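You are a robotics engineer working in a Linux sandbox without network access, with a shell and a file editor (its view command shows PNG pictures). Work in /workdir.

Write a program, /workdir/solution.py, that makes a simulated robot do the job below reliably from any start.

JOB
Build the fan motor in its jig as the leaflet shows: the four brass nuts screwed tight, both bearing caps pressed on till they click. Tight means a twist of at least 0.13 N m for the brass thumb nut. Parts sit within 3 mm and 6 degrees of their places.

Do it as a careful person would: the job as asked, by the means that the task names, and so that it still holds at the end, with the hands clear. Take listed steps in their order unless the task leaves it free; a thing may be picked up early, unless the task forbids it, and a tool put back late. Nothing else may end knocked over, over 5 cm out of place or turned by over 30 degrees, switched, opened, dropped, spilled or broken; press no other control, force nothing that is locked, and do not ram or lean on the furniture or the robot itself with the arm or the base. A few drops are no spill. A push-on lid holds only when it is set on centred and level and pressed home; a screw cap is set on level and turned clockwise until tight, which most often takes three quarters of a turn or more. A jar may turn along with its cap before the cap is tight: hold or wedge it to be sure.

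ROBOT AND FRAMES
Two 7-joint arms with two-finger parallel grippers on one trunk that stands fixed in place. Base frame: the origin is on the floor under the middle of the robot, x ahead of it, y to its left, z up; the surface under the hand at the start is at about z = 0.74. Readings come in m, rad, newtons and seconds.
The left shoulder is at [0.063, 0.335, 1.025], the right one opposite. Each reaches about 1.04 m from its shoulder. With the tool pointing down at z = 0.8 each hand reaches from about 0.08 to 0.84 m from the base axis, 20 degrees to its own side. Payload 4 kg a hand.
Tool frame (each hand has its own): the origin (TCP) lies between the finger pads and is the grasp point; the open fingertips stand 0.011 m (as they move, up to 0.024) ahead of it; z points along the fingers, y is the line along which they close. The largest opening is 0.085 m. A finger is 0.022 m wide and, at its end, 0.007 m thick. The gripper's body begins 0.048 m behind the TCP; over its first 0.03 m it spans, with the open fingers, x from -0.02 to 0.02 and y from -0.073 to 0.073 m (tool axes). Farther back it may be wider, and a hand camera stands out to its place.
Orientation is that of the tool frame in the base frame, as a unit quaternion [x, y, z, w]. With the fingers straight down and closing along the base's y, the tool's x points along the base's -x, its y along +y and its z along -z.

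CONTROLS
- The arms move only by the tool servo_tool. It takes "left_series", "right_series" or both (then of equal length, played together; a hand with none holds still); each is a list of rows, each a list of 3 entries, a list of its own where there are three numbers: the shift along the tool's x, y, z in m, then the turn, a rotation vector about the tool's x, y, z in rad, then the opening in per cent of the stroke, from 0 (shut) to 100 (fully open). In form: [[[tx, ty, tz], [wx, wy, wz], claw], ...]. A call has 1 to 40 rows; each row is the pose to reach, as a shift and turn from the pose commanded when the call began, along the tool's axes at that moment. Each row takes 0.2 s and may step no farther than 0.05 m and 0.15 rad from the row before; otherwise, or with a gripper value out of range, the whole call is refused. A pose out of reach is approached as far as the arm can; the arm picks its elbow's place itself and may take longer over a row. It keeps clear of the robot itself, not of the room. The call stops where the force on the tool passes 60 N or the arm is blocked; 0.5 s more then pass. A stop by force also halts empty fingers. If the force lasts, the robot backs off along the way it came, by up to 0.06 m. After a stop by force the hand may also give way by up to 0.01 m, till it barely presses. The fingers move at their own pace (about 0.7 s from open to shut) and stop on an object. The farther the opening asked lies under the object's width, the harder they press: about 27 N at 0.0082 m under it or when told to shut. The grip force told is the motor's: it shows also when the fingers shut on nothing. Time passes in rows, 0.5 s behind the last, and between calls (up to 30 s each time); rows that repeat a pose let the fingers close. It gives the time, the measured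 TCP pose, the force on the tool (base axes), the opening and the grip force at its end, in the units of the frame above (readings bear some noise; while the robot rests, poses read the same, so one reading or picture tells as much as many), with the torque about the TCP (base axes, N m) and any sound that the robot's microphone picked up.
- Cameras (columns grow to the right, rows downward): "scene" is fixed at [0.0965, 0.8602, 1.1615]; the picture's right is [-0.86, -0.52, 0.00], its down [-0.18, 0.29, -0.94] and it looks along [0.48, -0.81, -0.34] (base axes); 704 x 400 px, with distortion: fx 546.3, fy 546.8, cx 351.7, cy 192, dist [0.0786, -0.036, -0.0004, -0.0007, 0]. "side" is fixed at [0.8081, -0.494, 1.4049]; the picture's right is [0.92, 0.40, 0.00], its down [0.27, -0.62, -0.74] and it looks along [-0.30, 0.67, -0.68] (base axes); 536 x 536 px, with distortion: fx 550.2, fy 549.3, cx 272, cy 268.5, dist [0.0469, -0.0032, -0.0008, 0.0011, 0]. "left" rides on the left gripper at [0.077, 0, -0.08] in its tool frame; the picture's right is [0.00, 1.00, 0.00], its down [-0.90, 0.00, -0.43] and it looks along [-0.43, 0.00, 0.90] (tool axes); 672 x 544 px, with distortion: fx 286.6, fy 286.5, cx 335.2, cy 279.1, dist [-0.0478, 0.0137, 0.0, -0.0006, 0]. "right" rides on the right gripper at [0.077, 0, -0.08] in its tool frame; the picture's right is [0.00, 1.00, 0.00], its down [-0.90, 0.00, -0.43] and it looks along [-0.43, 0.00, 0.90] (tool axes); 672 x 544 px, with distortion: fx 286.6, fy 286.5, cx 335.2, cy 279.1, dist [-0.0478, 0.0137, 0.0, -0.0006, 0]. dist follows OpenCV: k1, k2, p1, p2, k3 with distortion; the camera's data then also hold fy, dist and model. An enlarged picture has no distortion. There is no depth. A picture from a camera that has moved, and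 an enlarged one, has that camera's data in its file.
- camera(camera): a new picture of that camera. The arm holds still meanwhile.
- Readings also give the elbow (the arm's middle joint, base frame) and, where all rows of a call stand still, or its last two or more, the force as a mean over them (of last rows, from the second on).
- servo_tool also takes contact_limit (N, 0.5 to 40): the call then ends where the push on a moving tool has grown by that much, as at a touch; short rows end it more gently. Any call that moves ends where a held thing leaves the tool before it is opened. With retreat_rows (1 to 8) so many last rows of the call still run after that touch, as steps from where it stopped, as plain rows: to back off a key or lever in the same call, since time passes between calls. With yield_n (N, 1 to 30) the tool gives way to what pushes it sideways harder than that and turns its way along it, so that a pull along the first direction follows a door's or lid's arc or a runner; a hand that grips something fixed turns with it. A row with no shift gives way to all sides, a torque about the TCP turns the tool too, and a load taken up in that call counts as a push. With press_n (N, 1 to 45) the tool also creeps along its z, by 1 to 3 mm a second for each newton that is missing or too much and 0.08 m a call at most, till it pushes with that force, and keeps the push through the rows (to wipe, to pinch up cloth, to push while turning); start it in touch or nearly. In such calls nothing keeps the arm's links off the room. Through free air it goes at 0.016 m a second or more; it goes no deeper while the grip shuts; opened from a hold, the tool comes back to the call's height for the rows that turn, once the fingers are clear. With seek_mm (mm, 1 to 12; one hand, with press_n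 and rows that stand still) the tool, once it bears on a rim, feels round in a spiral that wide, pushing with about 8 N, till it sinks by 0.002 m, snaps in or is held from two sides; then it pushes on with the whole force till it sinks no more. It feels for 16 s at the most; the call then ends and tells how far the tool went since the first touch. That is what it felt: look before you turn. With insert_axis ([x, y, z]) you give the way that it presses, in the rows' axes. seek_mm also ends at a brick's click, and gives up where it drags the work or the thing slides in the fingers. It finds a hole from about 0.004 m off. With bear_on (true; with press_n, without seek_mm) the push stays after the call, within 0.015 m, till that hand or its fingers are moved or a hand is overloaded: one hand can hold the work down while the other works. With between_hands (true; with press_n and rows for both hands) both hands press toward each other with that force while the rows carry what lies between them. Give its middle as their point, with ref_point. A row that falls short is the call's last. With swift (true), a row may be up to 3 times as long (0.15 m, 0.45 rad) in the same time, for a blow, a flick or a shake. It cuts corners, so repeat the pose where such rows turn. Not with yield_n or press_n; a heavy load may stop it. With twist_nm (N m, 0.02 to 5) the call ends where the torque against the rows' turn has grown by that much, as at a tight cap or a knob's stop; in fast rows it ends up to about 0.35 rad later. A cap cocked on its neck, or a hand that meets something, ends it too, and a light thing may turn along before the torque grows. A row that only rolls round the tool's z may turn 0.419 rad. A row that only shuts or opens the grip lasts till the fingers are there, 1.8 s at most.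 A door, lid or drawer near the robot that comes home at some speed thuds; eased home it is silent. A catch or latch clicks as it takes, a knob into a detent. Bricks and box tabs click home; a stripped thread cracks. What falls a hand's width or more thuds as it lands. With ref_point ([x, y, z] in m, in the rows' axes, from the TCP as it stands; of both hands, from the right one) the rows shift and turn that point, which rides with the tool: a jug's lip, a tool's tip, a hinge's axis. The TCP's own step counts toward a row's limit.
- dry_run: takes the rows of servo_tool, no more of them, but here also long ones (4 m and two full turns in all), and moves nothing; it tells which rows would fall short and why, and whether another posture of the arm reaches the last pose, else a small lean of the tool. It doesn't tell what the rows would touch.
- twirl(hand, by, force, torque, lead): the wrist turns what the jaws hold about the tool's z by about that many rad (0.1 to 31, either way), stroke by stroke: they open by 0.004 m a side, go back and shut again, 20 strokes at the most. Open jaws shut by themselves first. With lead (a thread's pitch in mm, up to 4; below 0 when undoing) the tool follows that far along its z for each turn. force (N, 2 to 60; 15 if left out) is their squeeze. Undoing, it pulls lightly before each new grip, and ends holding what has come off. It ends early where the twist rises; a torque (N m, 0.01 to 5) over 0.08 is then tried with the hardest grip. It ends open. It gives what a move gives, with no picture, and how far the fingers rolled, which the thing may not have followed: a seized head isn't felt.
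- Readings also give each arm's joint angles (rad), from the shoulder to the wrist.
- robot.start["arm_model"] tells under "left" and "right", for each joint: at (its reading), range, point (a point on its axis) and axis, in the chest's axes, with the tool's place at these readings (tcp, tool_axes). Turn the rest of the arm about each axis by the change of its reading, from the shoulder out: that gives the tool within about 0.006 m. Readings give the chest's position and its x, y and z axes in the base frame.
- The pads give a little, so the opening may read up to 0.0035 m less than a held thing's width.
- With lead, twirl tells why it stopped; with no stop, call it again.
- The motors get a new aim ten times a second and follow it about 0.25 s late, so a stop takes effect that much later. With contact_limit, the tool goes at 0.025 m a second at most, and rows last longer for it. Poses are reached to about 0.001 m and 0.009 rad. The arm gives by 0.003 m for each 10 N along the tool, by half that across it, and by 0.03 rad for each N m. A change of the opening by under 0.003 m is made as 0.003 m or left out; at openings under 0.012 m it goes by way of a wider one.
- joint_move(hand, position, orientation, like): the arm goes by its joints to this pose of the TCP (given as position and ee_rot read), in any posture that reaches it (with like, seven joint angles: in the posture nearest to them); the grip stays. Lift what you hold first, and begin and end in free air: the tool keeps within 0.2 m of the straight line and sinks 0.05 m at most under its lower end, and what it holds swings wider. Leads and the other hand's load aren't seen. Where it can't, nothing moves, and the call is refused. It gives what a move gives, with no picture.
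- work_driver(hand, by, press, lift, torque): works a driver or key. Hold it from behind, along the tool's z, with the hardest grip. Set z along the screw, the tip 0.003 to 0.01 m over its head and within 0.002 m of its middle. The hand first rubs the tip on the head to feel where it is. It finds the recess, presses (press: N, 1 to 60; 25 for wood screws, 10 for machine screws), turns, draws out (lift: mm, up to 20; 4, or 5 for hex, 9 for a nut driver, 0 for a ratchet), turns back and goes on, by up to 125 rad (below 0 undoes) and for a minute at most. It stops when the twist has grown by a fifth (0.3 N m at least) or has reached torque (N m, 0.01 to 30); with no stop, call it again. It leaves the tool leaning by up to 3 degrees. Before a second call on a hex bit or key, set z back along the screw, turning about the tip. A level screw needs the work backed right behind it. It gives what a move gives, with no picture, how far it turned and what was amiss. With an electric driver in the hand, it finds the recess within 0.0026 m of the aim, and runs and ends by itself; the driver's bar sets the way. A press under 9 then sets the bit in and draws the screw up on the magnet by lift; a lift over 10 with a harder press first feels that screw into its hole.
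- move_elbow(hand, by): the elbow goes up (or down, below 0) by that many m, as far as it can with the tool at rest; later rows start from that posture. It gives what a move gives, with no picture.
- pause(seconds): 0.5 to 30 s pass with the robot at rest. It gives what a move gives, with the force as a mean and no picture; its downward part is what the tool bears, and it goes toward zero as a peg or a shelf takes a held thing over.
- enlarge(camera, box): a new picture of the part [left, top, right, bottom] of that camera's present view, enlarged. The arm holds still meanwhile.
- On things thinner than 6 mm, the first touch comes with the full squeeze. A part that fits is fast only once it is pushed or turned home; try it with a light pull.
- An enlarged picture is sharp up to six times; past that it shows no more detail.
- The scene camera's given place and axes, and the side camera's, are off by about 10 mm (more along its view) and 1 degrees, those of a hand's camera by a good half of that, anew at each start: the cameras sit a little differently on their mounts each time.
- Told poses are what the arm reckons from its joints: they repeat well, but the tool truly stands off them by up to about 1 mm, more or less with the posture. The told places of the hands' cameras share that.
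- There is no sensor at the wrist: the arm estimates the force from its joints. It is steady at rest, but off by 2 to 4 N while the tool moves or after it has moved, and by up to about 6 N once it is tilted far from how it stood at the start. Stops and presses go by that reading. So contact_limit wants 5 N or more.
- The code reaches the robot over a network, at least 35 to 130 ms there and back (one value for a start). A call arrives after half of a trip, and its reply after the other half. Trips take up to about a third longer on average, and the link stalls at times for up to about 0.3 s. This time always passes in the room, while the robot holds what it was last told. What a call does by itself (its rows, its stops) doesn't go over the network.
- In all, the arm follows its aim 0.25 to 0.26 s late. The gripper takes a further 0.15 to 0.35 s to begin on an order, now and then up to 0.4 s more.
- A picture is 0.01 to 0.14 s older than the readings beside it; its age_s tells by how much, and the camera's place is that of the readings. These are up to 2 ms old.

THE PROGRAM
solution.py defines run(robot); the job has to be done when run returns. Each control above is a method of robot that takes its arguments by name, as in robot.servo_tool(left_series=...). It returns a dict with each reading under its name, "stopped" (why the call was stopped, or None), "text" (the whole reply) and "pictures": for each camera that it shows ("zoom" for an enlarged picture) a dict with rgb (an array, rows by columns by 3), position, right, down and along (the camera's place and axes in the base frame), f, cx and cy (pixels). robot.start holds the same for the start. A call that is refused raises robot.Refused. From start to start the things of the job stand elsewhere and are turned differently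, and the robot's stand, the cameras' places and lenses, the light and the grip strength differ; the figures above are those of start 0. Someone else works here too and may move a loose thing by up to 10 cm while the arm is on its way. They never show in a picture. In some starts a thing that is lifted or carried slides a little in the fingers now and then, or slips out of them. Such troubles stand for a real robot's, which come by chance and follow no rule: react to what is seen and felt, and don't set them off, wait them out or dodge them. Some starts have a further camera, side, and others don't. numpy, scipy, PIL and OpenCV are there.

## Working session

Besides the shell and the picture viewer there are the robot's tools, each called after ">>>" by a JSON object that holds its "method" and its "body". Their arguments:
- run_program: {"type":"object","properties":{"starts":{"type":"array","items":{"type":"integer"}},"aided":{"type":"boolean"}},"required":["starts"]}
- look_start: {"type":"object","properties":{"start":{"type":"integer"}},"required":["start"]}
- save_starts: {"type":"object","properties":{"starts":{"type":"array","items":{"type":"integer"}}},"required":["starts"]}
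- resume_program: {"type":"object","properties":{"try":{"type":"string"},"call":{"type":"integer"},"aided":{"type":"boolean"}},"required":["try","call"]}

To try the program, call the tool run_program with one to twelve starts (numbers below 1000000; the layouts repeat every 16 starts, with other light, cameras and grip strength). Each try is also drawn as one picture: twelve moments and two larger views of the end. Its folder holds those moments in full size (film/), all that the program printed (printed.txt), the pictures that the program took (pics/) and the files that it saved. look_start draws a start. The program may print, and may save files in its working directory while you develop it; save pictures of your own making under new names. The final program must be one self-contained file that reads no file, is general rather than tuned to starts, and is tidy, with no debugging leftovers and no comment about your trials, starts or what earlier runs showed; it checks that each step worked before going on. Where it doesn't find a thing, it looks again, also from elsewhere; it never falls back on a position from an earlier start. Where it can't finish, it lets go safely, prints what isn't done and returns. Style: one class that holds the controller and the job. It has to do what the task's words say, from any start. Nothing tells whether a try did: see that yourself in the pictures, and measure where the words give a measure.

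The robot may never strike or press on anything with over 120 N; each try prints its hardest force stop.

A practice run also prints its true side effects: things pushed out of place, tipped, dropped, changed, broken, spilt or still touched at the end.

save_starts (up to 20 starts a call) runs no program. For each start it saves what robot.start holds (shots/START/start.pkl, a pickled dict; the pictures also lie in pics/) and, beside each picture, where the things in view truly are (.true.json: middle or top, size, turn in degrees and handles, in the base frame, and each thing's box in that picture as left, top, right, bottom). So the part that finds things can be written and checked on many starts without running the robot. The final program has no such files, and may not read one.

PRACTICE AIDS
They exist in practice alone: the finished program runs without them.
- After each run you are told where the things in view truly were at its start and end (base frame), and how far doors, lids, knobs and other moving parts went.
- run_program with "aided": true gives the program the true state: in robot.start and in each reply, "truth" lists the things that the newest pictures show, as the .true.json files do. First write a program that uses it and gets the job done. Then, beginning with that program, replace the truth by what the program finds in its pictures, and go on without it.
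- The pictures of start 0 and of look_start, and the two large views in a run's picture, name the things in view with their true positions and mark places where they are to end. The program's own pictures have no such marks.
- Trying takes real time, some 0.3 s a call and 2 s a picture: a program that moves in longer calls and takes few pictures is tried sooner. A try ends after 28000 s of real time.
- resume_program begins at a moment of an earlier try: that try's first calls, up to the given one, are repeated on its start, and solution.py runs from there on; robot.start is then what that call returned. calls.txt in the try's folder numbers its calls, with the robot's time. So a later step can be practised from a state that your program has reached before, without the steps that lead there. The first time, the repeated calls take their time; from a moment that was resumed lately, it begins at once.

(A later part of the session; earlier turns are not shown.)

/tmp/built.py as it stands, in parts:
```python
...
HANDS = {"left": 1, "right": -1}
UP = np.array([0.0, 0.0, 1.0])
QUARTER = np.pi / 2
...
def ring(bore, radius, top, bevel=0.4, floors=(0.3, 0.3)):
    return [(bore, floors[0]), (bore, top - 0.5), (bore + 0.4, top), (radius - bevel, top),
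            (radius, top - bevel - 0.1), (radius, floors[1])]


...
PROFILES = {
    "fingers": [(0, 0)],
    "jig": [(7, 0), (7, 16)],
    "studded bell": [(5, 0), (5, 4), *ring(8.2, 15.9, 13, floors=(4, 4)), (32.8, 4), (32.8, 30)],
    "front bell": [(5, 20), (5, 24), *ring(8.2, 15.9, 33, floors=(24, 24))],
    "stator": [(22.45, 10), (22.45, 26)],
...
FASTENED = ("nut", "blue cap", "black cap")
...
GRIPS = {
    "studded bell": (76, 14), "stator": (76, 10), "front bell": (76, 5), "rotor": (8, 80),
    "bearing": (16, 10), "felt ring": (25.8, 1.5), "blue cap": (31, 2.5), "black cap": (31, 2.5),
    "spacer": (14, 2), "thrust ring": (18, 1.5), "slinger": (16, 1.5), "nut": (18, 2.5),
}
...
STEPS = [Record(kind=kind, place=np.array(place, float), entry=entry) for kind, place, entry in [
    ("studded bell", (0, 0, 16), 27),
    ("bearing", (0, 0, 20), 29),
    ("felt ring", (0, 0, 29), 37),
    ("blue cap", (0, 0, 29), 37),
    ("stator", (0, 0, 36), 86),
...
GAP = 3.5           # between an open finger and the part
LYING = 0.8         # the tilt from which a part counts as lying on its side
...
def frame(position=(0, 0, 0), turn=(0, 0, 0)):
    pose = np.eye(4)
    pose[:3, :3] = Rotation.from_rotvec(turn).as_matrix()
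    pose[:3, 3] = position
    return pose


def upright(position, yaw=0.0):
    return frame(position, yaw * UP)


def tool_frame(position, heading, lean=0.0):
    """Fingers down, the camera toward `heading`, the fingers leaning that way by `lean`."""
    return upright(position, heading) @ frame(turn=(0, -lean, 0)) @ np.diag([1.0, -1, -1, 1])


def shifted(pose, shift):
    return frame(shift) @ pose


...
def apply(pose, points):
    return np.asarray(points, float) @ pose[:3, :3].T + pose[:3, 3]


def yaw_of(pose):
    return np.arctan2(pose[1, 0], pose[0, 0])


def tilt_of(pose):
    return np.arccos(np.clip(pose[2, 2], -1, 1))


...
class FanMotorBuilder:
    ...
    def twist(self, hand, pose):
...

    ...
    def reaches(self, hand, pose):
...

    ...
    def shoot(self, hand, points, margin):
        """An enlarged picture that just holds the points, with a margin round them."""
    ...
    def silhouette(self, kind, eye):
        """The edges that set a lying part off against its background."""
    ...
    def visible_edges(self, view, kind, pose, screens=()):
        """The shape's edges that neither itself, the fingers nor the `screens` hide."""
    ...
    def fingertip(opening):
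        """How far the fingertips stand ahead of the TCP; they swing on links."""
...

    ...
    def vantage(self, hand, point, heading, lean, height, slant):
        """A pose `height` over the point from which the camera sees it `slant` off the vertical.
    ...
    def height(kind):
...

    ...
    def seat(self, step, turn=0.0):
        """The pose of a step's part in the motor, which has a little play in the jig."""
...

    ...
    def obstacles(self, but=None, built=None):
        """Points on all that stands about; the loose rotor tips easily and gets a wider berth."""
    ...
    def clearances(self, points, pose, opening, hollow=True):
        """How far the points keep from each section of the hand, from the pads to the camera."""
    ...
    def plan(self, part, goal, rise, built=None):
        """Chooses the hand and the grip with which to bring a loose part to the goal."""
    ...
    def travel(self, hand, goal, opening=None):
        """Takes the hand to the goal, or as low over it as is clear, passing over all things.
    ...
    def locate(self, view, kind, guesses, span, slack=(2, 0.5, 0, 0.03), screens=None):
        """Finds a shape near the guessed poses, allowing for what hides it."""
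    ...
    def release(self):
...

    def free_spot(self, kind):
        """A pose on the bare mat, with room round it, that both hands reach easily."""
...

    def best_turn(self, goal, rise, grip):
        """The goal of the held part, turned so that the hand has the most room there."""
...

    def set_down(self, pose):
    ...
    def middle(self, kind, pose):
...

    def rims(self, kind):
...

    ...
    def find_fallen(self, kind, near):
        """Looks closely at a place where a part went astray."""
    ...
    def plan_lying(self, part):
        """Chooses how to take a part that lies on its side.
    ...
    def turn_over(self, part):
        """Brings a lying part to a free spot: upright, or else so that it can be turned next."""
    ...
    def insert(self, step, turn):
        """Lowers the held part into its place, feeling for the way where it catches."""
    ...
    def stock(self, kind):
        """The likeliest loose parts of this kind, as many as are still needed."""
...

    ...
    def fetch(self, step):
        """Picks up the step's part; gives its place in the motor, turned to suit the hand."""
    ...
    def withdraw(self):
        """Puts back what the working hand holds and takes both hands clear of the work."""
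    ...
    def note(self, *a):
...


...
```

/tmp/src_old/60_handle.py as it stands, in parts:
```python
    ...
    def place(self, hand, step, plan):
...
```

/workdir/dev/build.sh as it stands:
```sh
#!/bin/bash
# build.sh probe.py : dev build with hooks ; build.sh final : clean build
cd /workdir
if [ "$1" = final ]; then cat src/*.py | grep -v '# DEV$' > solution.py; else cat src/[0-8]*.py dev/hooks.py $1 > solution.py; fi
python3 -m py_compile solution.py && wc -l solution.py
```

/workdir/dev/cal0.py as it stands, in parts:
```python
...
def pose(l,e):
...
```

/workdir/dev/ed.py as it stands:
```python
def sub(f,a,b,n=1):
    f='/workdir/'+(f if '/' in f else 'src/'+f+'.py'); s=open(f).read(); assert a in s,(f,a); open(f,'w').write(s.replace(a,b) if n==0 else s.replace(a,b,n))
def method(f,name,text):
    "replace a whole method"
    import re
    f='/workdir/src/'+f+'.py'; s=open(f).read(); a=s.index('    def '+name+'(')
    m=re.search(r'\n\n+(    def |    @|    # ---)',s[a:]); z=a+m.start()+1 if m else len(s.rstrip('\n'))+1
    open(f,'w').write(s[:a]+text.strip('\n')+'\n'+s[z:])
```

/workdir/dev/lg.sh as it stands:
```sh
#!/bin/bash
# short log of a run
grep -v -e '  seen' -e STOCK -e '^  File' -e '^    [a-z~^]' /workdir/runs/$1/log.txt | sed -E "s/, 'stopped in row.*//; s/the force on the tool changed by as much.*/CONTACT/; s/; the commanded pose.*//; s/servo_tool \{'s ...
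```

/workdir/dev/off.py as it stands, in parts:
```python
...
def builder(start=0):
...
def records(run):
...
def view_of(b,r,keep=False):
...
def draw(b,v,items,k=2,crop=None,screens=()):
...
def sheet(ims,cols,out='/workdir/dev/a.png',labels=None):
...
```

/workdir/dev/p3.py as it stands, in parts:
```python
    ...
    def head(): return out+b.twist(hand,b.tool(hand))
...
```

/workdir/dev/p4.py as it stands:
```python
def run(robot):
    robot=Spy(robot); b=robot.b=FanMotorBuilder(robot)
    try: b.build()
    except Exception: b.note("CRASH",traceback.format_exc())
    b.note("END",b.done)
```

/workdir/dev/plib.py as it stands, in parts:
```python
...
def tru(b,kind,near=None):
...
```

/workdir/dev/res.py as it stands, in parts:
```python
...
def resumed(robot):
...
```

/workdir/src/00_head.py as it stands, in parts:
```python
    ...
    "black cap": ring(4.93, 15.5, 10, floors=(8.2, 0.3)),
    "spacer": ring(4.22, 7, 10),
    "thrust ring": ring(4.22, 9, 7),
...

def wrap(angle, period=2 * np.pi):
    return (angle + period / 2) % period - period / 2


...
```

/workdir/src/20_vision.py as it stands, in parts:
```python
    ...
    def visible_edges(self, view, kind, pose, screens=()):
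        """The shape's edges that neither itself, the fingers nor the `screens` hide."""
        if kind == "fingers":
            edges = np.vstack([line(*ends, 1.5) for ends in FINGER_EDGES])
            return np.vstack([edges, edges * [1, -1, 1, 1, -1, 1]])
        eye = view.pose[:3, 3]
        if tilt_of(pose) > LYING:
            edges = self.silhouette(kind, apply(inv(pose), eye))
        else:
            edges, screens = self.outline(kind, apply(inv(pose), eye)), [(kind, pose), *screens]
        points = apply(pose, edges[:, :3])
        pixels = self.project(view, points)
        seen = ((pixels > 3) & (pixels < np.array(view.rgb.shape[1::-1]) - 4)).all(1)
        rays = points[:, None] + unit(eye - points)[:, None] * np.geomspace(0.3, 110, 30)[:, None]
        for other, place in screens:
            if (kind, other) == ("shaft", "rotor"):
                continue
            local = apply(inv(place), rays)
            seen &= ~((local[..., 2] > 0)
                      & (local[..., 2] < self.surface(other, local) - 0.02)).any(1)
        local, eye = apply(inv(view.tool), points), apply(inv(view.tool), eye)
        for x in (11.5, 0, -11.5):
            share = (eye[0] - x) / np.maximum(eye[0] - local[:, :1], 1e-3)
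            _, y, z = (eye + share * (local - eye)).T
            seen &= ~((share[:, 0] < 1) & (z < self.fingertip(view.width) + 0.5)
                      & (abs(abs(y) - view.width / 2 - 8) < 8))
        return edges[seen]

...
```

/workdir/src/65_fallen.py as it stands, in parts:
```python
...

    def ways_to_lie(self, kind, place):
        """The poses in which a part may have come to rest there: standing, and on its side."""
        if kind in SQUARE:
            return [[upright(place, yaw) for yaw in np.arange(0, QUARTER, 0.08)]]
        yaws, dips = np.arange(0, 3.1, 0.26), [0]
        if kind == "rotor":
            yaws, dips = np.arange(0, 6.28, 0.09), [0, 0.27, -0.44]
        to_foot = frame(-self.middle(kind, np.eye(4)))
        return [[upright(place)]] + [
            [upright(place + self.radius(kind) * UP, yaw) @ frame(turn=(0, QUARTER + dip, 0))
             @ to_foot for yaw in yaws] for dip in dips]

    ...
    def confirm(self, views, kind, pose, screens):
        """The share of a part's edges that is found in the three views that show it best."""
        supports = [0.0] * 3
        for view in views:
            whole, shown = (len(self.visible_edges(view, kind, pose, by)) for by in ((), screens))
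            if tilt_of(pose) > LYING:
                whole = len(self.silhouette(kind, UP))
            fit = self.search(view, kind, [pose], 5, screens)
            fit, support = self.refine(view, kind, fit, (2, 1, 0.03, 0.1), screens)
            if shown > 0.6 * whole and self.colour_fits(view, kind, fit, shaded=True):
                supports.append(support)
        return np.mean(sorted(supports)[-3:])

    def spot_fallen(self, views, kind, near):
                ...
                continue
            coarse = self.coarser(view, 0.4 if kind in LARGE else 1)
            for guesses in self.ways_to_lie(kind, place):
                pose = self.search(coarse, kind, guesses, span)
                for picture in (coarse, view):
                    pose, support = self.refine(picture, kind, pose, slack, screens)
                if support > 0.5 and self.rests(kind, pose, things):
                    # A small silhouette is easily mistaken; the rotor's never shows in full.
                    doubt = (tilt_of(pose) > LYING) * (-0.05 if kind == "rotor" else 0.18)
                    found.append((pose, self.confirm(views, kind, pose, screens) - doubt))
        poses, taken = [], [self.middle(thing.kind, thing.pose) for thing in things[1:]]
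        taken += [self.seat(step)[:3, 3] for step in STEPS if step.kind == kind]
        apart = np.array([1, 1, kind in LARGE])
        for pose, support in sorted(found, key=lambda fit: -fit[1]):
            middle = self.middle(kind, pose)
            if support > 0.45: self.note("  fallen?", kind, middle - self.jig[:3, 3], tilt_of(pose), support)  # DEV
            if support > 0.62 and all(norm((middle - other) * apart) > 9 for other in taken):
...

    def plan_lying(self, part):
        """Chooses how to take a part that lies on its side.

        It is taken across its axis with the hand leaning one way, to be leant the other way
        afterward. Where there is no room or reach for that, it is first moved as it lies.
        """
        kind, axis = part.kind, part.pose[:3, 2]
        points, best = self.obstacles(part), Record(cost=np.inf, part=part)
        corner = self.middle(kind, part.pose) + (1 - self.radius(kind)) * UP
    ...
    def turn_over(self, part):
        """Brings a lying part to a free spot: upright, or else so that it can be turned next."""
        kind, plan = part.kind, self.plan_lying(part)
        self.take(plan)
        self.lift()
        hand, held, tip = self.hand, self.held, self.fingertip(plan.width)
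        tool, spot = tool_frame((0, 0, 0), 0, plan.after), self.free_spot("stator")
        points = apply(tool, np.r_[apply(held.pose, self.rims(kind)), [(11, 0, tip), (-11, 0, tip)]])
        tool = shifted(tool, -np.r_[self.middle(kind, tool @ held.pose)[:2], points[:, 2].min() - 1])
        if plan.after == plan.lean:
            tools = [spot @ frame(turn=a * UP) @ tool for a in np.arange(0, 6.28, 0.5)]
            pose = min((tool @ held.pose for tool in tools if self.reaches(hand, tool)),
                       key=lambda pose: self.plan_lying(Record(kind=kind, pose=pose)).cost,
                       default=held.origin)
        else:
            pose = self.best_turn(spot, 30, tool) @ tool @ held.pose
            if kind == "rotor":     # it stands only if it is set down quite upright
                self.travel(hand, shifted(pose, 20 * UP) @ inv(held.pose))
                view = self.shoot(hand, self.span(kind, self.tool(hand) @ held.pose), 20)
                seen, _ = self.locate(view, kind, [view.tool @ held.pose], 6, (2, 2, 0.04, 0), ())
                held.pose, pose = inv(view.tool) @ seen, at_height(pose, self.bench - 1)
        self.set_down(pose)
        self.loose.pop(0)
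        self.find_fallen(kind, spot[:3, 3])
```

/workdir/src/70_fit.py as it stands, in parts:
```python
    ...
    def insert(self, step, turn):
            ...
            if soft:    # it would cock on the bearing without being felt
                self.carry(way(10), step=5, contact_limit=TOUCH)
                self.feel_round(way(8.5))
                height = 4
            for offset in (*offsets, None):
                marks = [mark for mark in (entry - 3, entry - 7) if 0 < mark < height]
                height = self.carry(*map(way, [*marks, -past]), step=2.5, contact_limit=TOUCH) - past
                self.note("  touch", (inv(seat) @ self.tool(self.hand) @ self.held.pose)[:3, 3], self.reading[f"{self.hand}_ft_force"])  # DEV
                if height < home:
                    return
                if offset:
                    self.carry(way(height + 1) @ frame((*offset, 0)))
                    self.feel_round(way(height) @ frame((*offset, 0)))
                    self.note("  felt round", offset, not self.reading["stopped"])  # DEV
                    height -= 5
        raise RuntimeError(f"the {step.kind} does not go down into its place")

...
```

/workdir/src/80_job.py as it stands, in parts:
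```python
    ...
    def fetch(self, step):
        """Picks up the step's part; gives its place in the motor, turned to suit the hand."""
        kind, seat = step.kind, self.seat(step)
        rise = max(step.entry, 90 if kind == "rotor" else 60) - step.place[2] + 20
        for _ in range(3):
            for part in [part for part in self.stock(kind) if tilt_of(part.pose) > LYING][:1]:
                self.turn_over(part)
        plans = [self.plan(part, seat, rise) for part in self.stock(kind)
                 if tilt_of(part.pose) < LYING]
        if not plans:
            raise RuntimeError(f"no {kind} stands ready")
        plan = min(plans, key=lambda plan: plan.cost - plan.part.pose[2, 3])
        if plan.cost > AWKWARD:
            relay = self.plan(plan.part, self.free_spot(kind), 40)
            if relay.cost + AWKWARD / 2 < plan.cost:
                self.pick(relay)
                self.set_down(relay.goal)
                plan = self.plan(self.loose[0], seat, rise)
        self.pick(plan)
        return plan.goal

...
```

View /workdir/dev/a.png

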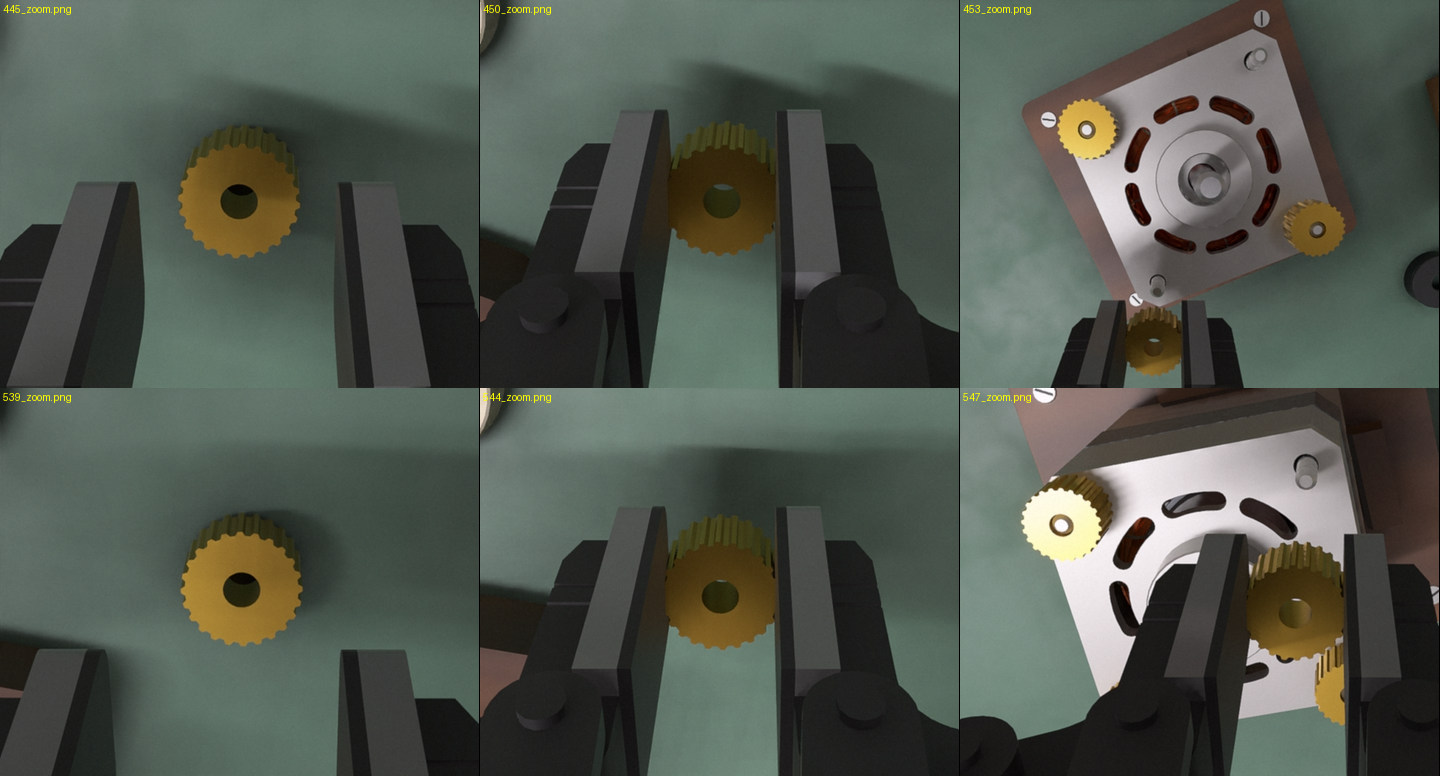

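```bash
cd /workdir; grep -n "LYING" src/*.py | cut -c1-150; python3 - <<'E'
import sys; sys.path.insert(0,'dev')
from ed import *
sub('00_head','''def wrap(angle''','''def on_side(pose):
    return LYING < tilt_of(pose) < np.pi - LYING


def wrap(angle''')
sub('00_head','''    "spacer": ring(''','''    "upturned cap": [(4.93, 0), (4.93, 1.8), *ring(13.3, 15.5, 10, floors=(1.8, 0.3))],
    "spacer": ring(''')
sub('20_vision','''        eye = view.pose[:3, 3]
        if tilt_of(pose) > LYING:
            edges = self.silhouette(kind, apply(inv(pose), eye))
        else:
''','''        eye = view.pose[:3, 3]
        if on_side(pose):
            edges = self.silhouette(kind, apply(inv(pose), eye))
        elif tilt_of(pose) > LYING:
            edges = self.visible_edges(view, "upturned cap" if "cap" in kind else kind,
                                       self.upturned(kind, pose), screens)
            return edges * [1, -1, -1, 1, -1, -1] + [0, 0, self.height(kind), 0, 0, 0]
        else:
''')
sub('40_find','''        if tilt_of(pose) > LYING:
            radius, z = 4, np.mean''','''        if on_side(pose):
            radius, z = 0.55 * self.radius(kind), np.mean''')
sub('65_fallen','''    def ways_to_lie(self''','''    def upturned(self, kind, pose):
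        return pose @ frame(self.height(kind) * UP, (np.pi, 0, 0))

    def ways_to_lie(self''')
sub('65_fallen','''        return [[upright(place)]] + [
''','''        ends = [[upright(place)]] + [[self.upturned(kind, upright(place))]] * ("cap" in kind)
        return ends + [
''')
sub('65_fallen','''standing, and on its side''','''on end, and on its side''')
sub('65_fallen','''            if tilt_of(pose) > LYING:
                whole''','''            if on_side(pose):
                whole''')
sub('65_fallen','(tilt_of(pose) > LYING) * (-0.05','on_side(pose) * (-0.05')
method('65_fallen','plan_lying','''    def ways_to_turn(self, part):
        """Where the fingers' lowest corner is to be, and the grips with which to turn a part over.

        Each grip gives the hand's heading against the part's axis, its lean before and after
        the turn, and how far the corner stays behind that place.
        """
        kind, tilt = part.kind, tilt_of(part.pose)
        corner = self.middle(kind, part.pose)
        corner[2] = apply(part.pose, self.rims(kind))[:, 2].min() + 1
        if not on_side(part.pose):
            return corner, [(turn, lean, -lean, 5) for turn in np.arange(0, 6.28, 0.4)
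                            for lean in (0.7, -0.7)]
        if kind == "rotor":
            corner = apply(part.pose, 84 * UP)
            corner[2] = max(corner[2] - 15, self.bench + 1)
            return corner, ([(np.pi, tilt + after, after, 5) for after in (-0.8, -0.95, -1.1)]
                            + [(turn, lean, lean, 9) for turn in (0, np.pi) for lean in (0, 0.2, 0.4)])
        raising = [(turn, lean, after, behind) for turn in (0, np.pi) for lean, after, behind
                   in ((0.65, -0.6, 6.5), (-0.6, 0.65, 6.5), (-0.4, 0.85, 8))
                   if kind not in FASTENED or (turn == 0) == (lean < after)]
        return corner, raising + [(turn, lean, lean, behind) for turn in (-QUARTER, QUARTER)
                                  for lean in (0, 0.2, 0.4) for behind in (6, 11, 15)]

    def plan_turn(self, part):
        """Chooses how to take a part that lies on its side or on its head.

        It is taken across its axis with the hand leaning one way, to be leant the other way
        afterward. Where there is no room or reach for that, it is first moved as it lies.
        """
        kind, axis = part.kind, part.pose[:3, 2]
        points, best = self.obstacles(part), Record(cost=np.inf, part=part)
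        corner, ways = self.ways_to_turn(part)
        for (turn, lean, after, behind), hand in product(ways, HANDS):
            heading, side = np.arctan2(axis[1], axis[0]) + turn, 1 if lean >= 0 else -1
            width = self.height(kind) if abs(turn) == QUARTER else GRIPS[kind][0]
            tool = (upright(corner, heading) @ tool_frame((-side * behind, 0, 0), 0, lean)
                    @ frame((11 * side, 0, -self.fingertip(width))))
            if self.reaches(hand, tool) and self.reaches(hand, shifted(tool, 50 * UP)):
                room = self.clearances(points, tool, width + 2 * GAP).min()
                cost = (max(7 - room, 0) + 20 * (room < 0) + 8 * (lean == after)
                        + 3 * max(abs(lean), abs(after)) + 0.2 * self.twist(hand, tool) ** 2)
                if cost < best.cost:
                    best = Record(cost=cost, part=part, hand=hand, lean=lean, after=after,
                                  grip=inv(part.pose) @ tool, width=width, pose=part.pose)
                    best.room = room  # DEV
        return best
''')
sub('65_fallen','''            return corner, [(turn, lean, -lean, 5) for turn in np.arange(0, 6.28, 0.4)
                            for lean in (0.7, -0.7)]''','''            return corner, [(turn, *way) for turn in np.arange(0, 6.28, 0.4) for way in (
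                (0.7, -0.7, 5), (-0.7, 0.7, 5), (0, 0, 11), (0.2, 0.2, 6), (0.4, 0.4, 5))]''')
sub('65_fallen','kind, plan = part.kind, self.plan_lying(part)','kind, plan = part.kind, self.plan_turn(part)')
sub('65_fallen','''        if plan.after == plan.lean:
''','''        if tilt_of(tool @ held.pose) > LYING:
''')
sub('65_fallen','key=lambda pose: self.plan_lying(','key=lambda pose: self.plan_turn(')
sub('65_fallen','''        self.find_fallen(kind, spot[:3, 3])
''','''        self.find_fallen(kind, spot[:3, 3])
        for part in self.stock(kind)[:1]:     # the ends of a nut look alike, as do a lying cap's
            if kind in FASTENED and part.pose[:3, 2] @ pose[:3, 2] < -0.5 and (
                    kind == "nut" or on_side(pose)):
                part.pose = self.upturned(kind, part.pose)

    def stand_up(self, kind):
        """Turns the loose parts of this kind till they stand the right way up."""
        for _ in range(5):
            for part in [part for part in self.stock(kind) if tilt_of(part.pose) > LYING][:1]:
                self.turn_over(part)

    def reverse_nut(self):
        """Takes the held nut back to the bench and turns it end over end."""
        self.set_down(self.best_turn(self.free_spot("stator"), 30, inv(self.held.pose)))
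        self.loose[0].pose = self.upturned("nut", self.loose[0].pose)
        self.stand_up("nut")
''')
sub('80_job','''        for _ in range(3):
            for part in [part for part in self.stock(kind) if tilt_of(part.pose) > LYING][:1]:
                self.turn_over(part)
''','''        self.stand_up(kind)
''')
sub('70_fit','''                if height < home:
''','''                if step.kind == "nut" and height < 1.6:
                    self.reverse_nut()
                    raise RuntimeError("the nut did not take the thread, so it was turned over")
                if height < home:
''')
E
cat dev/plib.py > dev/p8.py; cat >> dev/p8.py <<'E'
def run(robot):
    b=resumed(robot); step=STEPS[b.done]
    try:
        b.reverse_nut(); b.note('NUT',tru(b,'nut'))
        b.insert(step, yaw_of(b.fetch(step)) - yaw_of(b.seat(step))); b.release(); b.done+=1
    except Exception:
        b.note(traceback.format_exc())
        with suppress(Exception): b.withdraw()
    try:
        k='black cap'; part=b.stock(k)[0]; keep=PROFILES['upturned cap']; PROFILES['upturned cap']=PROFILES[k]
        part.pose=b.upturned(k,part.pose)
        for i in range(3):
            part=b.stock(k)[0]
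            if on_side(part.pose): PROFILES['upturned cap']=keep
            done=on_side(part.pose)
            b.turn_over(part); b.note('CAP',tru(b,k))
            if done and not on_side(b.stock(k)[0].pose): break
    except Exception: b.note(traceback.format_exc())
    p=b.last_seen
    for lean,slant in ((0,.4),(.5,-.3)):
        b.travel(b.hand,b.vantage(b.hand,p,0,lean,50,slant),60); b.shoot(b.hand,p,30)
E
S=-1 python3 dev/res.py 027_start211 504 dev/p8.py; grep -n "self.mat\b" src/*.py | head -3
```

```text
src/00_head.py:115:LYING = 0.8         # the tilt from which a part counts as lying on its side
src/20_vision.py:52:        if kind != "rotor" or tilt_of(pose) < LYING:
src/20_vision.py:140:        if tilt_of(pose) > LYING:
src/40_find.py:12:        if tilt_of(pose) > LYING:
src/60_handle.py:97:        if tilt_of(guess) > LYING:
src/65_fallen.py:37:            if tilt_of(pose) > LYING:
src/65_fallen.py:67:                    doubt = (tilt_of(pose) > LYING) * (-0.05 if kind == "rotor" else 0.18)
src/80_job.py:45:            for part in [part for part in self.stock(kind) if tilt_of(part.pose) > LYING][:1]:
src/80_job.py:48:                 if tilt_of(part.pose) < LYING]
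1776 solution.py
src/00_head.py:221:        self.scenery = self.mat = np.zeros((0, 3))
src/40_find.py:91:        self.mat = places[free][::3]
src/60_handle.py:156:        room = cKDTree(self.obstacles()[:, :2]).query(self.mat[:, :2])[0]
```

>>> {"method": "resume_program", "body": {"try": "027_start211", "call": 504, "aided": true}}

```text
start 211: the program ran to its end; ended at 1493 s after 162 calls; force stops 0; side effects: none; picture: runs/030_start211/film.png
truly, at the start (base frame, m): studded end bell middle [0.734, 0.184, 0.78], turned 13.0 degrees; front end bell middle [0.715, -0.23, 0.756], turned 21.0 degrees; sleeve bearing middle [0.696, 0.281, 0.748], turned -141.0 degrees; felt oil ring middle [0.781, -0.001, 0.744], turned -108.0 degrees; sleeve bearing middle [0.631, 0.306, 0.748], turned 40.0 degrees; felt oil ring middle [0.488, -0.213, 0.744], turned -29.0 degrees; wound stator middle [0.605, 0.192, 0.758], turned 125.0 degrees; motor rotor middle [0.618, -0.267, 0.799], turned 161.0 degrees; nylon spacer middle [0.662, -0.054, 0.745], turned -107.0 degrees; thrust ring middle [0.457, 0.037, 0.744], turned 83.0 degrees; oil slinger middle [0.739, 0.389, 0.744], turned 154.0 degrees; blue bearing cap middle [0.591, 0.087, 0.745], turned 102.0 degrees; black bearing cap middle [0.568, -0.071, 0.745], turned 110.0 degrees; brass thumb nut middle [0.857, -0.221, 0.745], turned 31.0 degrees; brass thumb nut middle [0.556, -0.128, 0.745], turned -54.0 degrees; brass thumb nut middle [0.776, -0.06, 0.745], turned -87.0 degrees
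truly, at the end (base frame, m): studded end bell middle [0.68, 0.03, 0.796], turned -2.0 degrees; front end bell middle [0.68, 0.03, 0.818], turned -1.0 degrees; sleeve bearing middle [0.696, 0.281, 0.748], turned -141.0 degrees; felt oil ring middle [0.781, -0.001, 0.744], turned -108.0 degrees; wound stator middle [0.681, 0.03, 0.794], turned 178.0 degrees; motor rotor middle [0.681, 0.031, 0.807], turned -179.0 degrees; oil slinger middle [0.739, 0.389, 0.744], turned 154.0 degrees; black bearing cap middle [0.496, -0.004, 0.745], turned 164.0 degrees; brass thumb nut middle [0.708, 0.0, 0.836], turned -7.0 degrees; brass thumb nut middle [0.71, 0.058, 0.831], turned -18.0 degrees; brass thumb nut middle [0.652, 0.06, 0.831], turned -162.0 degrees; brass thumb nut middle [0.65, 0.002, 0.831], turned 152.0 degrees; rotor block middle [0.64, -0.13, 0.758], turned -90.0 degrees; lid screw middle [0.55, 0.53, 0.761], turned -90.0 degrees; lid screw middle [0.55, 0.57, 0.761], turned -90.0 degrees; screw block middle [0.55, 0.55, 0.75], turned -90.0 degrees
```

```bash
cd /workdir; dev/lg.sh 030_start211 170 | uniq -w 40
```

```text
1122#0 SET DOWN nut [496.06, -1.82, 739.88]
1131#5 PICK nut right -0.7 2.21 [496.06, -1.82, 749.88] 3.14 40.41
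1135#8   locate nut [0.23, -0.46, -0.02] 0.0 0.99
1139#11   gripped nut 17.2 37.1
1140#13 SET DOWN nut [494.66, 2.91, 751.62]
1170#30   fallen? nut [-185.14, -29.14, 9.21] 1.56 0.72
1170#30   fallen? nut [-185.28, -28.76, 9.2] 1.56 0.71
1170#30   fallen? nut [-185.27, -28.77, 9.21] 1.56 0.71
1170#30   fallen? nut [-185.13, -29.13, 9.21] 1.56 0.71
1170#30   fallen? nut [-244.06, -103.19, 9.22] 1.57 0.49
1170#30 FOUND nut [496.25, -3.77, 748.83] [-0.26, 0.96, 0.01]
1170#30 PICK nut left -0.6 2.03 [493.6, 5.87, 748.9] 1.58 26.1
1191#33   locate nut [-0.09, -0.99, -0.11] 0.87 0.91
1195#36   gripped nut 17.2 36.3
1196#38 SET DOWN nut [496.06, -0.21, 745.98]
1227#56   fallen? nut [-184.01, -30.92, 5.22] 0.0 0.92
1227#56   fallen? nut [-245.5, -103.35, 9.22] 1.57 0.48
1227#56 FOUND nut [496.03, -0.73, 739.88] [0.0, 0.0, 1.0]
1227#57 NUT [([496.0, -1.0, 745.0], 0, -15.0), ([710.0, 58.0, 831.0], 0, -18.0), ([652.0, 60.0, 831.0], 0, -162.0), ([650.0, 2.0, 831.0], 0, 151.0)]
1227#57 PICK nut left 0.1 2.0 [496.03, -0.73, 739.88] 0.0 34.43
1250#60   locate nut [0.11, -0.17, -0.01] -0.0 0.94
1254#63   gripped nut 17.2 37.2
1255#65   locate nut [-0.35, 0.08, -6.2] -0.02 0.93
1255#65   gauge nut [-0.21, -0.11, -0.0] [0.0, 0.0, -0.0] 0.93
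1259#68   locate nut [-0.81, 0.43, -7.51] 0.01 0.77
1259#68   gauge nut [0.07, 0.18, 0.0] [0.0, 0.0, -0.0] 0.77
1259#68   locate front bell [-0.07, -0.46, 0.6] 0.31 0.79
1259#68   locate shaft [0.0, 0.0, 0.0] 0.0 0.0
1264#71   touch [-0.12, -0.49, 8.99] [-1.6, 1.3, 0.1]
1271#73   felt round (0, 0) True
1272#74   touch [-0.79, -0.0, 4.39] [-3.7, 2.2, -0.7]
1275#76 PICK black cap left 0.7 2.35 [568.04, -70.76, 749.97] 3.14 8.43
1279#79   locate black cap [-0.01, -0.67, -0.09] -0.0 0.94
1283#82   gripped black cap 30.8 35.9
1285#84 SET DOWN black cap [495.02, -6.63, 757.84]
1320#103   fallen? black cap [-188.12, -55.11, 5.11] 3.13 0.78
1320#103   fallen? black cap [-188.11, -55.15, 5.11] 0.01 0.78
1320#103   fallen? black cap [-188.09, -55.3, 5.12] 0.01 0.78
1320#103   fallen? black cap [-188.1, -55.19, 5.11] 0.01 0.78
1320#103 FOUND black cap [491.98, -24.9, 749.77] [-0.01, -0.0, -1.0]
1320#104 CAP [([494.0, -24.0, 745.0], 180, 3.0)]
1320#104 PICK black cap left -0.7 2.26 [491.98, -24.9, 749.77] 3.13 13.23
1355#107   locate black cap [1.96, 0.52, 0.3] 1.52 0.57
1359#110   gripped black cap 30.8 37.1
1360#112 SET DOWN black cap [495.66, -6.73, 757.82]
1395#130   fallen? black cap [-187.41, -34.49, 15.66] 1.56 0.81
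1395#130 FOUND black cap [492.27, -9.29, 755.27] [0.08, 1.0, 0.01]
1395#131 CAP [([493.0, -4.0, 755.0], 90, 175.0)]
1395#131 PICK black cap right -0.6 2.09 [492.27, -9.29, 755.27] 1.56 48.93
1419#133   locate black cap [0.61, 1.32, -0.0] 5.12 0.73
1424#136   gripped black cap 30.4 36.9
1425#138 SET DOWN black cap [496.06, -3.34, 748.11]
   >#145 move_elbow {'right hand out of reach, approached as far as the arm can': 'row 1'}
1456#157   fallen? black cap [-183.68, -34.28, 5.27] 0.0 0.95
1456#157   fallen? black cap [-183.69, -34.19, 5.23] 0.0 0.95
1456#157   fallen? black cap [-183.67, -34.28, 5.26] 0.0 0.94
1456#157 FOUND black cap [496.38, -4.08, 739.88] [0.0, 0.0, 1.0]
1456#158 CAP [([496.0, -4.0, 745.0], 0, 164.0)]
```

```bash
cd /workdir; sed -n 25,60p dev/off.py; cat > dev/t32.py <<'E'
import sys; sys.path.insert(0,'dev')
from off import *
R=records('runs/030_start211'); b=builder(0); ims=[]
for n in (107,112,97):
    r=R[n-1]; v=view_of(b,r)
    g=upright((494,-24,740)) if n!=112 else upright((494,-24,752))
    p,s=b.locate(v,'upturned cap',[g],4,screens=()); print(s)
    ims.append(draw(b,v,[],crop=400)); ims.append(draw(b,v,[('upturned cap',p)],crop=400))
sheet(ims,3)
E
python3 dev/t32.py
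```

```text
def restore(b,r):
    for h,d in r['arms'].items(): vars(b.arms[h]).update(d)
    vars(b).update(r['state'])
    if r['reading']: b.reading=r['reading']
def view_of(b,r,keep=False):
    if not keep: restore(b,r)
    elif r['reading']: b.reading=r['reading']
    return b.make_view(r['args']['camera'],pic(r['file']))
def draw(b,v,items,k=2,crop=None,screens=()):
    im=cv2.resize(v.rgb,None,fx=k,fy=k,interpolation=cv2.INTER_CUBIC).clip(0,255).astype('u1'); allp=[]
    for kind,pose in items:
        e=b.visible_edges(v,kind,pose,[s for s in screens if s[1] is not pose])
        if len(e)==0: continue
        px,n=b.edge_pixels(v,pose,e); o,w=b.match(v.slopes,px,n,1.5); allp.append(px)
        for p,ok in zip(px,(w>0)&(abs(o)<1.2)): cv2.circle(im,tuple(int(x) for x in np.rint(((p+.5)*k-.5)*16)),14,(0,255,0) if ok else (255,0,255),-1,cv2.LINE_AA,4)
    if crop and allp:
        a=np.vstack(allp)*k; c=(a.min(0)+a.max(0))/2; h=np.ptp(a,axis=0).max()/2+10*k
        im=cv2.resize(cv2.getRectSubPix(im,(int(2*h),int(2*h)),tuple(map(float,c))),(crop,crop),interpolation=cv2.INTER_AREA)
    return im
def sheet(ims,cols,out='/workdir/dev/a.png',labels=None):
    ims=[np.ascontiguousarray(i) for i in ims]
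    for i,l in zip(ims,labels or []): cv2.putText(i,str(l),(3,14),0,.45,(255,255,0),1,cv2.LINE_AA)
    while len(ims)%cols: ims.append(np.zeros_like(ims[0]))
    cv2.imwrite(out,np.vstack([np.hstack(ims[i:i+cols]) for i in range(0,len(ims),cols)])[...,::-1])
1355#0   locate upturned cap [-0.11, -0.26, 0.29] -0.0 0.61
0.6122448979591837
1360#0   locate upturned cap [0.15, 1.11, 0.35] -0.0 0.42
0.4180602006688963
1310#0   locate upturned cap [0.07, -0.59, 0.01] -0.0 0.88
0.8816425120772947Traceback (most recent call last):
  File "/workdir/dev/t32.py", line 9, in <module>
    sheet(ims,3)
    ~~~~~^^^^^^^
  File "/workdir/dev/off.py", line 48, in sheet
    cv2.imwrite(out,np.vstack([np.hstack(ims[i:i+cols]) for i in range(0,len(ims),cols)])[...,::-1])
                               ~~~~~~~~~^^^^^^^^^^^^^^^
    return _nx.concatenate(arrs, 1, dtype=dtype, casting=casting)
           ~~~~~~~~~~~~~~~^^^^^^^^^^^^^^^^^^^^^^^^^^^^^^^^^^^^^^^
ValueError: all the input array dimensions except for the concatenation axis must match exactly, but along dimension 0, the array at index 0 has size 1088 and the array at index 1 has size 400
```

```bash
cd /workdir; sed -i "s/ims.append(draw(b,v,\[\],crop=400)); //; s/crop=400/crop=480/" dev/t32.py; python3 dev/t32.py
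```

```text
1355#0   locate upturned cap [-0.11, -0.26, 0.29] -0.0 0.61
0.6122448979591837
1360#0   locate upturned cap [0.15, 1.11, 0.35] -0.0 0.42
0.4180602006688963
1310#0   locate upturned cap [0.07, -0.59, 0.01] -0.0 0.88
0.8816425120772947
```

View /workdir/dev/a.png

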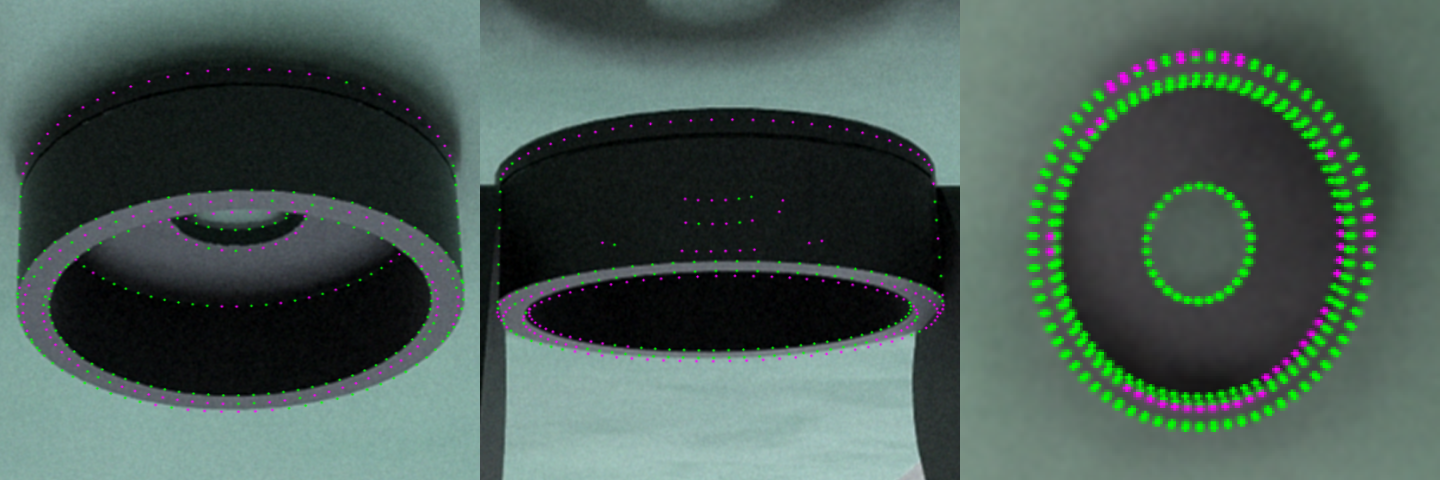

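```bash
cd /workdir; python3 - <<'E'
import sys; sys.path.insert(0,'dev')
from ed import *
sub('00_head','[(4.93, 0), (4.93, 1.8), *ring(13.3, 15.5, 10, floors=(1.8, 0.3))]','[(4.93, 0), (4.93, 1.6), (13.2, 1.6), (13.2, 10), (15.5, 10), (15.5, 0.3)]')
E
dev/build.sh dev/p4.py; python3 dev/t32.py | grep -v locate; python3 dev/t29.py runs/030_start211; python3 dev/t29.py runs/026_start39;  python3 dev/t29.py runs/027_start204 runs/027_start214 runs/027_start205
```

```text
1728 solution.py
0.7479674796747967
0.8046511627906977
0.8880597014925373
== runs/030_start211 30 nut [([-185.0, -30.0, 9.0], 90)]
    {(-185, -29, 9, 1.6): 0.72, (-188, -29, 9, 1.6): 0.71, (-244, -103, 9, 1.6): 0.49, (-244, -89, 9, 1.6): 0.45} 1 16
== runs/030_start211 56 nut [([-184.0, -31.0, 5.0], 0)]
    {(-184, -31, 5, 0.0): 0.92, (-244, -103, 9, 1.6): 0.48} 1 16
== runs/030_start211 103 black cap []
    {(-186, -54, 5, 3.1): 0.97, (-188, -55, 5, 0.0): 0.78} 1 22
== runs/030_start211 130 black cap []
    {(-187, -34, 16, 1.6): 0.81} 1 24
== runs/030_start211 157 black cap []
    {(-184, -34, 5, 0.0): 0.94} 1 30
== runs/026_start39 80 slinger [([-220.0, 37.0, 9.0], 90)]
    {(-222, 36, 8, 1.6): 0.81} 1 29
== runs/026_start39 110 nut [([-227.0, 5.0, 6.0], 180)]
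    {(-229, 3, 5, 0.0): 0.93, (-97, 77, 9, 1.6): 0.48, (-250, -52, 9, 1.6): 0.46, (-245, 49, 9, 1.6): 0.46} 1 26
== runs/026_start39 142 spacer [([-73.0, 268.0, 7.0], 90)]
    {(-73, 268, 7, 1.6): 0.82, (-74, 268, 7, 1.6): 0.82} 1 8
== runs/026_start39 173 thrust ring [([-75.0, 270.0, 22.0], 90)]
    {(-72, 268, 9, 1.6): 0.82, (-77, 264, 9, 1.6): 0.81} 1 7
== runs/026_start39 204 rotor [([-30.0, 326.0, 20.0], 106)]
    {(-40, 318, 21, 1.8): 0.71} 1 41
== runs/027_start204 153 stator []
    {(8, 211, 18, 0.0): 0.97} 1 4
== runs/027_start204 516 felt ring []
    {(-151, 252, 4, 0.0): 0.98, (-243, 274, 13, 1.6): 0.46} 1 14
== runs/027_start214 128 felt ring []
    {(26, 91, 5, 0.0): 0.95, (3, 1, 40, 0.0): 0.76, (2, -1, 41, 0.0): 0.76} 1 37
== runs/027_start205 128 blue cap []
    {(-176, 257, 5, 0.0): 0.96} 1 37
```

```bash
cd /workdir; dev/lg.sh 027_start214 170 | awk '/PICK felt/{n++} n==1' | uniq -w 40 | grep -v -e 'locate s' -e 'locate front' | head -40; echo; grep -h -B6 -A3 "TROUBLE the stator" runs/027_start204/log.txt runs/027_start211/log.txt | cut -c1-170
```

```text
158#75 PICK felt ring left 0 1.19 [511.22, 54.46, 739.59] 0.0 14.88
163#78   locate felt ring [-0.84, -2.99, 0.19] -0.0 0.88
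168#82   gripped felt ring 24.0 1.5
169#84   locate felt ring [-0.43, 0.51, -5.8] 5.67 0.79
169#84   gauge felt ring [-0.84, -0.08, 0.0] [-0.0, 0.0, -0.0] 0.79
174#87   locate felt ring [0.24, 0.05, -5.81] 0.61 0.85
174#87   gauge felt ring [0.08, 0.05, -0.0] [-0.0, 0.0, 0.0] 0.85
187#92   touch [0.32, -0.43, 1.71] [0.5, 2.4, 5.4]
190#95   locate felt ring [0.28, -0.37, -0.25] -0.0 0.55
190#95   inspect felt ring [0.28, -0.37, -0.25] 0.01 0.55 [64.80, 0.15, 0.73]
194#98   locate felt ring [0.74, -0.02, 3.39] 0.07 0.56
194#98   inspect felt ring [0.74, -0.02, 3.39] 0.02 0.56 [70.05, 0.14, 1.34]
198#100   locate felt ring [0.91, -0.8, 2.51] -0.08 0.53
198#100   inspect felt ring [0.91, -0.8, 2.51] 0.02 0.53 [68.73, 0.15, 1.30]
203#102   locate felt ring [0.78, -0.25, 3.84] 0.02 0.51
203#102   inspect felt ring [0.78, -0.25, 3.84] 0.02 0.51 [70.30, 0.14, 1.54]
203#102 TROUBLE the felt ring is not seen in its place
248#128   fallen? felt ring [26.29, 91.21, 4.63] 0.01 0.95
248#128   fallen? felt ring [0.72, -0.32, 33.13] 0.02 0.88
248#128   fallen? felt ring [-1.12, -1.21, 41.07] 0.01 0.73
248#128 FOUND felt ring [704.95, 121.27, 739.57] [0.0, 0.0, 1.0]
   >#130 move_elbow {'left hand out of reach, approached as far as the arm can': 'row 1'}
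   >#132 move_elbow {'left hand out of reach, approached as far as the arm can': 'row 1'}
337#155   locate felt ring [-0.53, 0.02, -0.48] 0.0 0.88
337#155   inspect felt ring [-0.53, 0.02, -0.48] 0.0 0.88 [66.36, 0.14, 1.5]
337#155 PICK blue cap left 0 2.51 [495.97, -178.51, 739.56] 0.0 19.88
340#157   locate blue cap [0.29, -2.08, 0.52] 0.0 0.95
344#160   gripped blue cap 30.9 39.4
345#162   locate blue cap [0.03, -0.12, -6.12] -0.94 0.91
345#162   gauge blue cap [0.21, -0.07, 0.0] [0.0, -0.0, -0.0] 0.91
350#165   locate blue cap [-0.1, 0.04, -6.17] 0.13 0.9
350#165   gauge blue cap [0.04, 0.04, -0.0] [-0.0, -0.0, 0.0] 0.9
358#168   touch [0.24, 0.1, 1.6] [1.5, 1.7, 1.8]
   >#169 servo_tool {'heard': 'snap'}
364#172   locate blue cap [0.09, 0.05, 0.3] -0.0 0.8
364#172   inspect blue cap [0.09, 0.05, 0.3] 0.0 0.8 [-141.75, 0.61, 0.87]
364#172 PICK stator left 0.1 3.6 [802.88, 313.82, 739.62] 0.0 42.39
375#178   gripped stator 75.9 38.3
376#180   gauge stator [-1.27, -0.03, -1.5] [0.38, 5.95, 2.22] 0.97
381#183   gauge stator [0.0, 0.02, -0.0] [0.04, 0.06, -0.05] 0.98

233#116 PICK stator left 0 1.73 [551.09, 223.3, 740.18] 0.0 24.99
242#120   locate stator [0.06, -0.93, -0.1] -0.26 0.96
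248#123   gripped stator 76.0 39.8
249#125   locate stator [1.06, 0.45, -6.04] 2.28 0.93
249#125   gauge stator [1.16, -0.01, -0.04] [-0.86, 0.44, 2.28] 0.93
   >#127 servo_tool {'stopped': 'stopped in row 5 (left hand): the held thing left the tool; the commanded pose is now the measured one', 'stopped in row 5 (left hand)': 
252#127 TROUBLE the stator slipped out of the fingers
265#140   seen stator [588.0, 141.48] 0.63
265#140   seen front bell [562.72, -343.07] 0.61
265#140   seen rotor [433.85, -58.93] 0.57
--
238#123 PICK stator left 0 1.7 [604.23, 192.03, 740.04] 0.0 47.06
243#126   locate stator [0.49, -0.53, 0.16] 0.29 0.96
248#129   gripped stator 76.0 36.8
249#131   locate stator [-0.12, 0.1, -6.32] 2.38 0.91
249#131   gauge stator [-0.15, -0.05, -0.32] [-4.16, 2.91, 2.39] 0.91
   >#133 servo_tool {'stopped': 'stopped in row 6 (left hand): the held thing left the tool; the commanded pose is now the measured one', 'stopped in row 6 (left hand)': 
252#133 TROUBLE the stator slipped out of the fingers
264#146   seen front bell [714.07, -230.41] 0.6
264#146   seen stator [615.85, 147.1] 0.56
264#146   seen rotor [617.18, -266.58] 0.56
```

```bash
cd /workdir; grep -H "TROUBLE" runs/0{15,16,22,27}_*/log.txt | grep -e slipped -e slid | sed -E 's/runs.(...)_start([0-9]+).log.txt:([0-9]+)#[0-9]+ TROUBLE the (.*) (slipped|slid) .*/\1:\2 \3s \4 \5/' | tr '\n' ';'; echo; dev/lg.sh 027_start211 150 | grep -B7 -A3 "TROUBLE the nut slipped" | grep -v locate | head -12
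```

```text
015:24 1164s nut slipped;015:26 218s stator slipped;016:18 1197s slinger slipped;016:21 348s front bell slipped;016:21 1088s felt ring slid;016:21 1128s felt ring slipped;016:22 873s nut slipped;016:22 1116s felt ring slid;016:27 365s nut slipped;022:22 171s felt ring slipped;022:22 505s front bell slid;022:26 134s bearing slid;022:29 359s spacer slipped;022:40 249s stator slipped;027:203 614s nut slid;027:204 252s stator slipped;027:211 252s stator slipped;027:211 470s nut slipped;027:211 1049s nut slipped;
451#246   inspect front bell [0.01, 0.38, 0.04] 0.0 0.82 [108.01, 0.05, 1.15]
451#246 PICK nut left 0.05 1.07 [556.01, -127.63, 739.87] 0.0 11.59
466#253   gripped nut 17.6 36.7
468#255   gauge nut [1.05, 0.01, -0.0] [-0.0, -0.0, 0.0] 0.86
   >#257  row 4 (left hand): the held thing left the tool
470#257 TROUBLE the nut slipped out of the fingers
511#283   fallen? nut [-115.27, -148.22, 5.22] 0.0 0.96
511#283   fallen? nut [-115.27, -148.22, 5.22] 0.0 0.96
511#283   fallen? nut [-115.32, -148.27, 5.22] 0.0 0.96
--
1034#452   inspect nut [-0.05, -0.04, 0.44] 0.0 0.81 [45.20, 0.72, 0.79]
1034#452 PICK nut right 0.28 5.76 [857.3, -221.25, 739.87] 0.0 35.2
```

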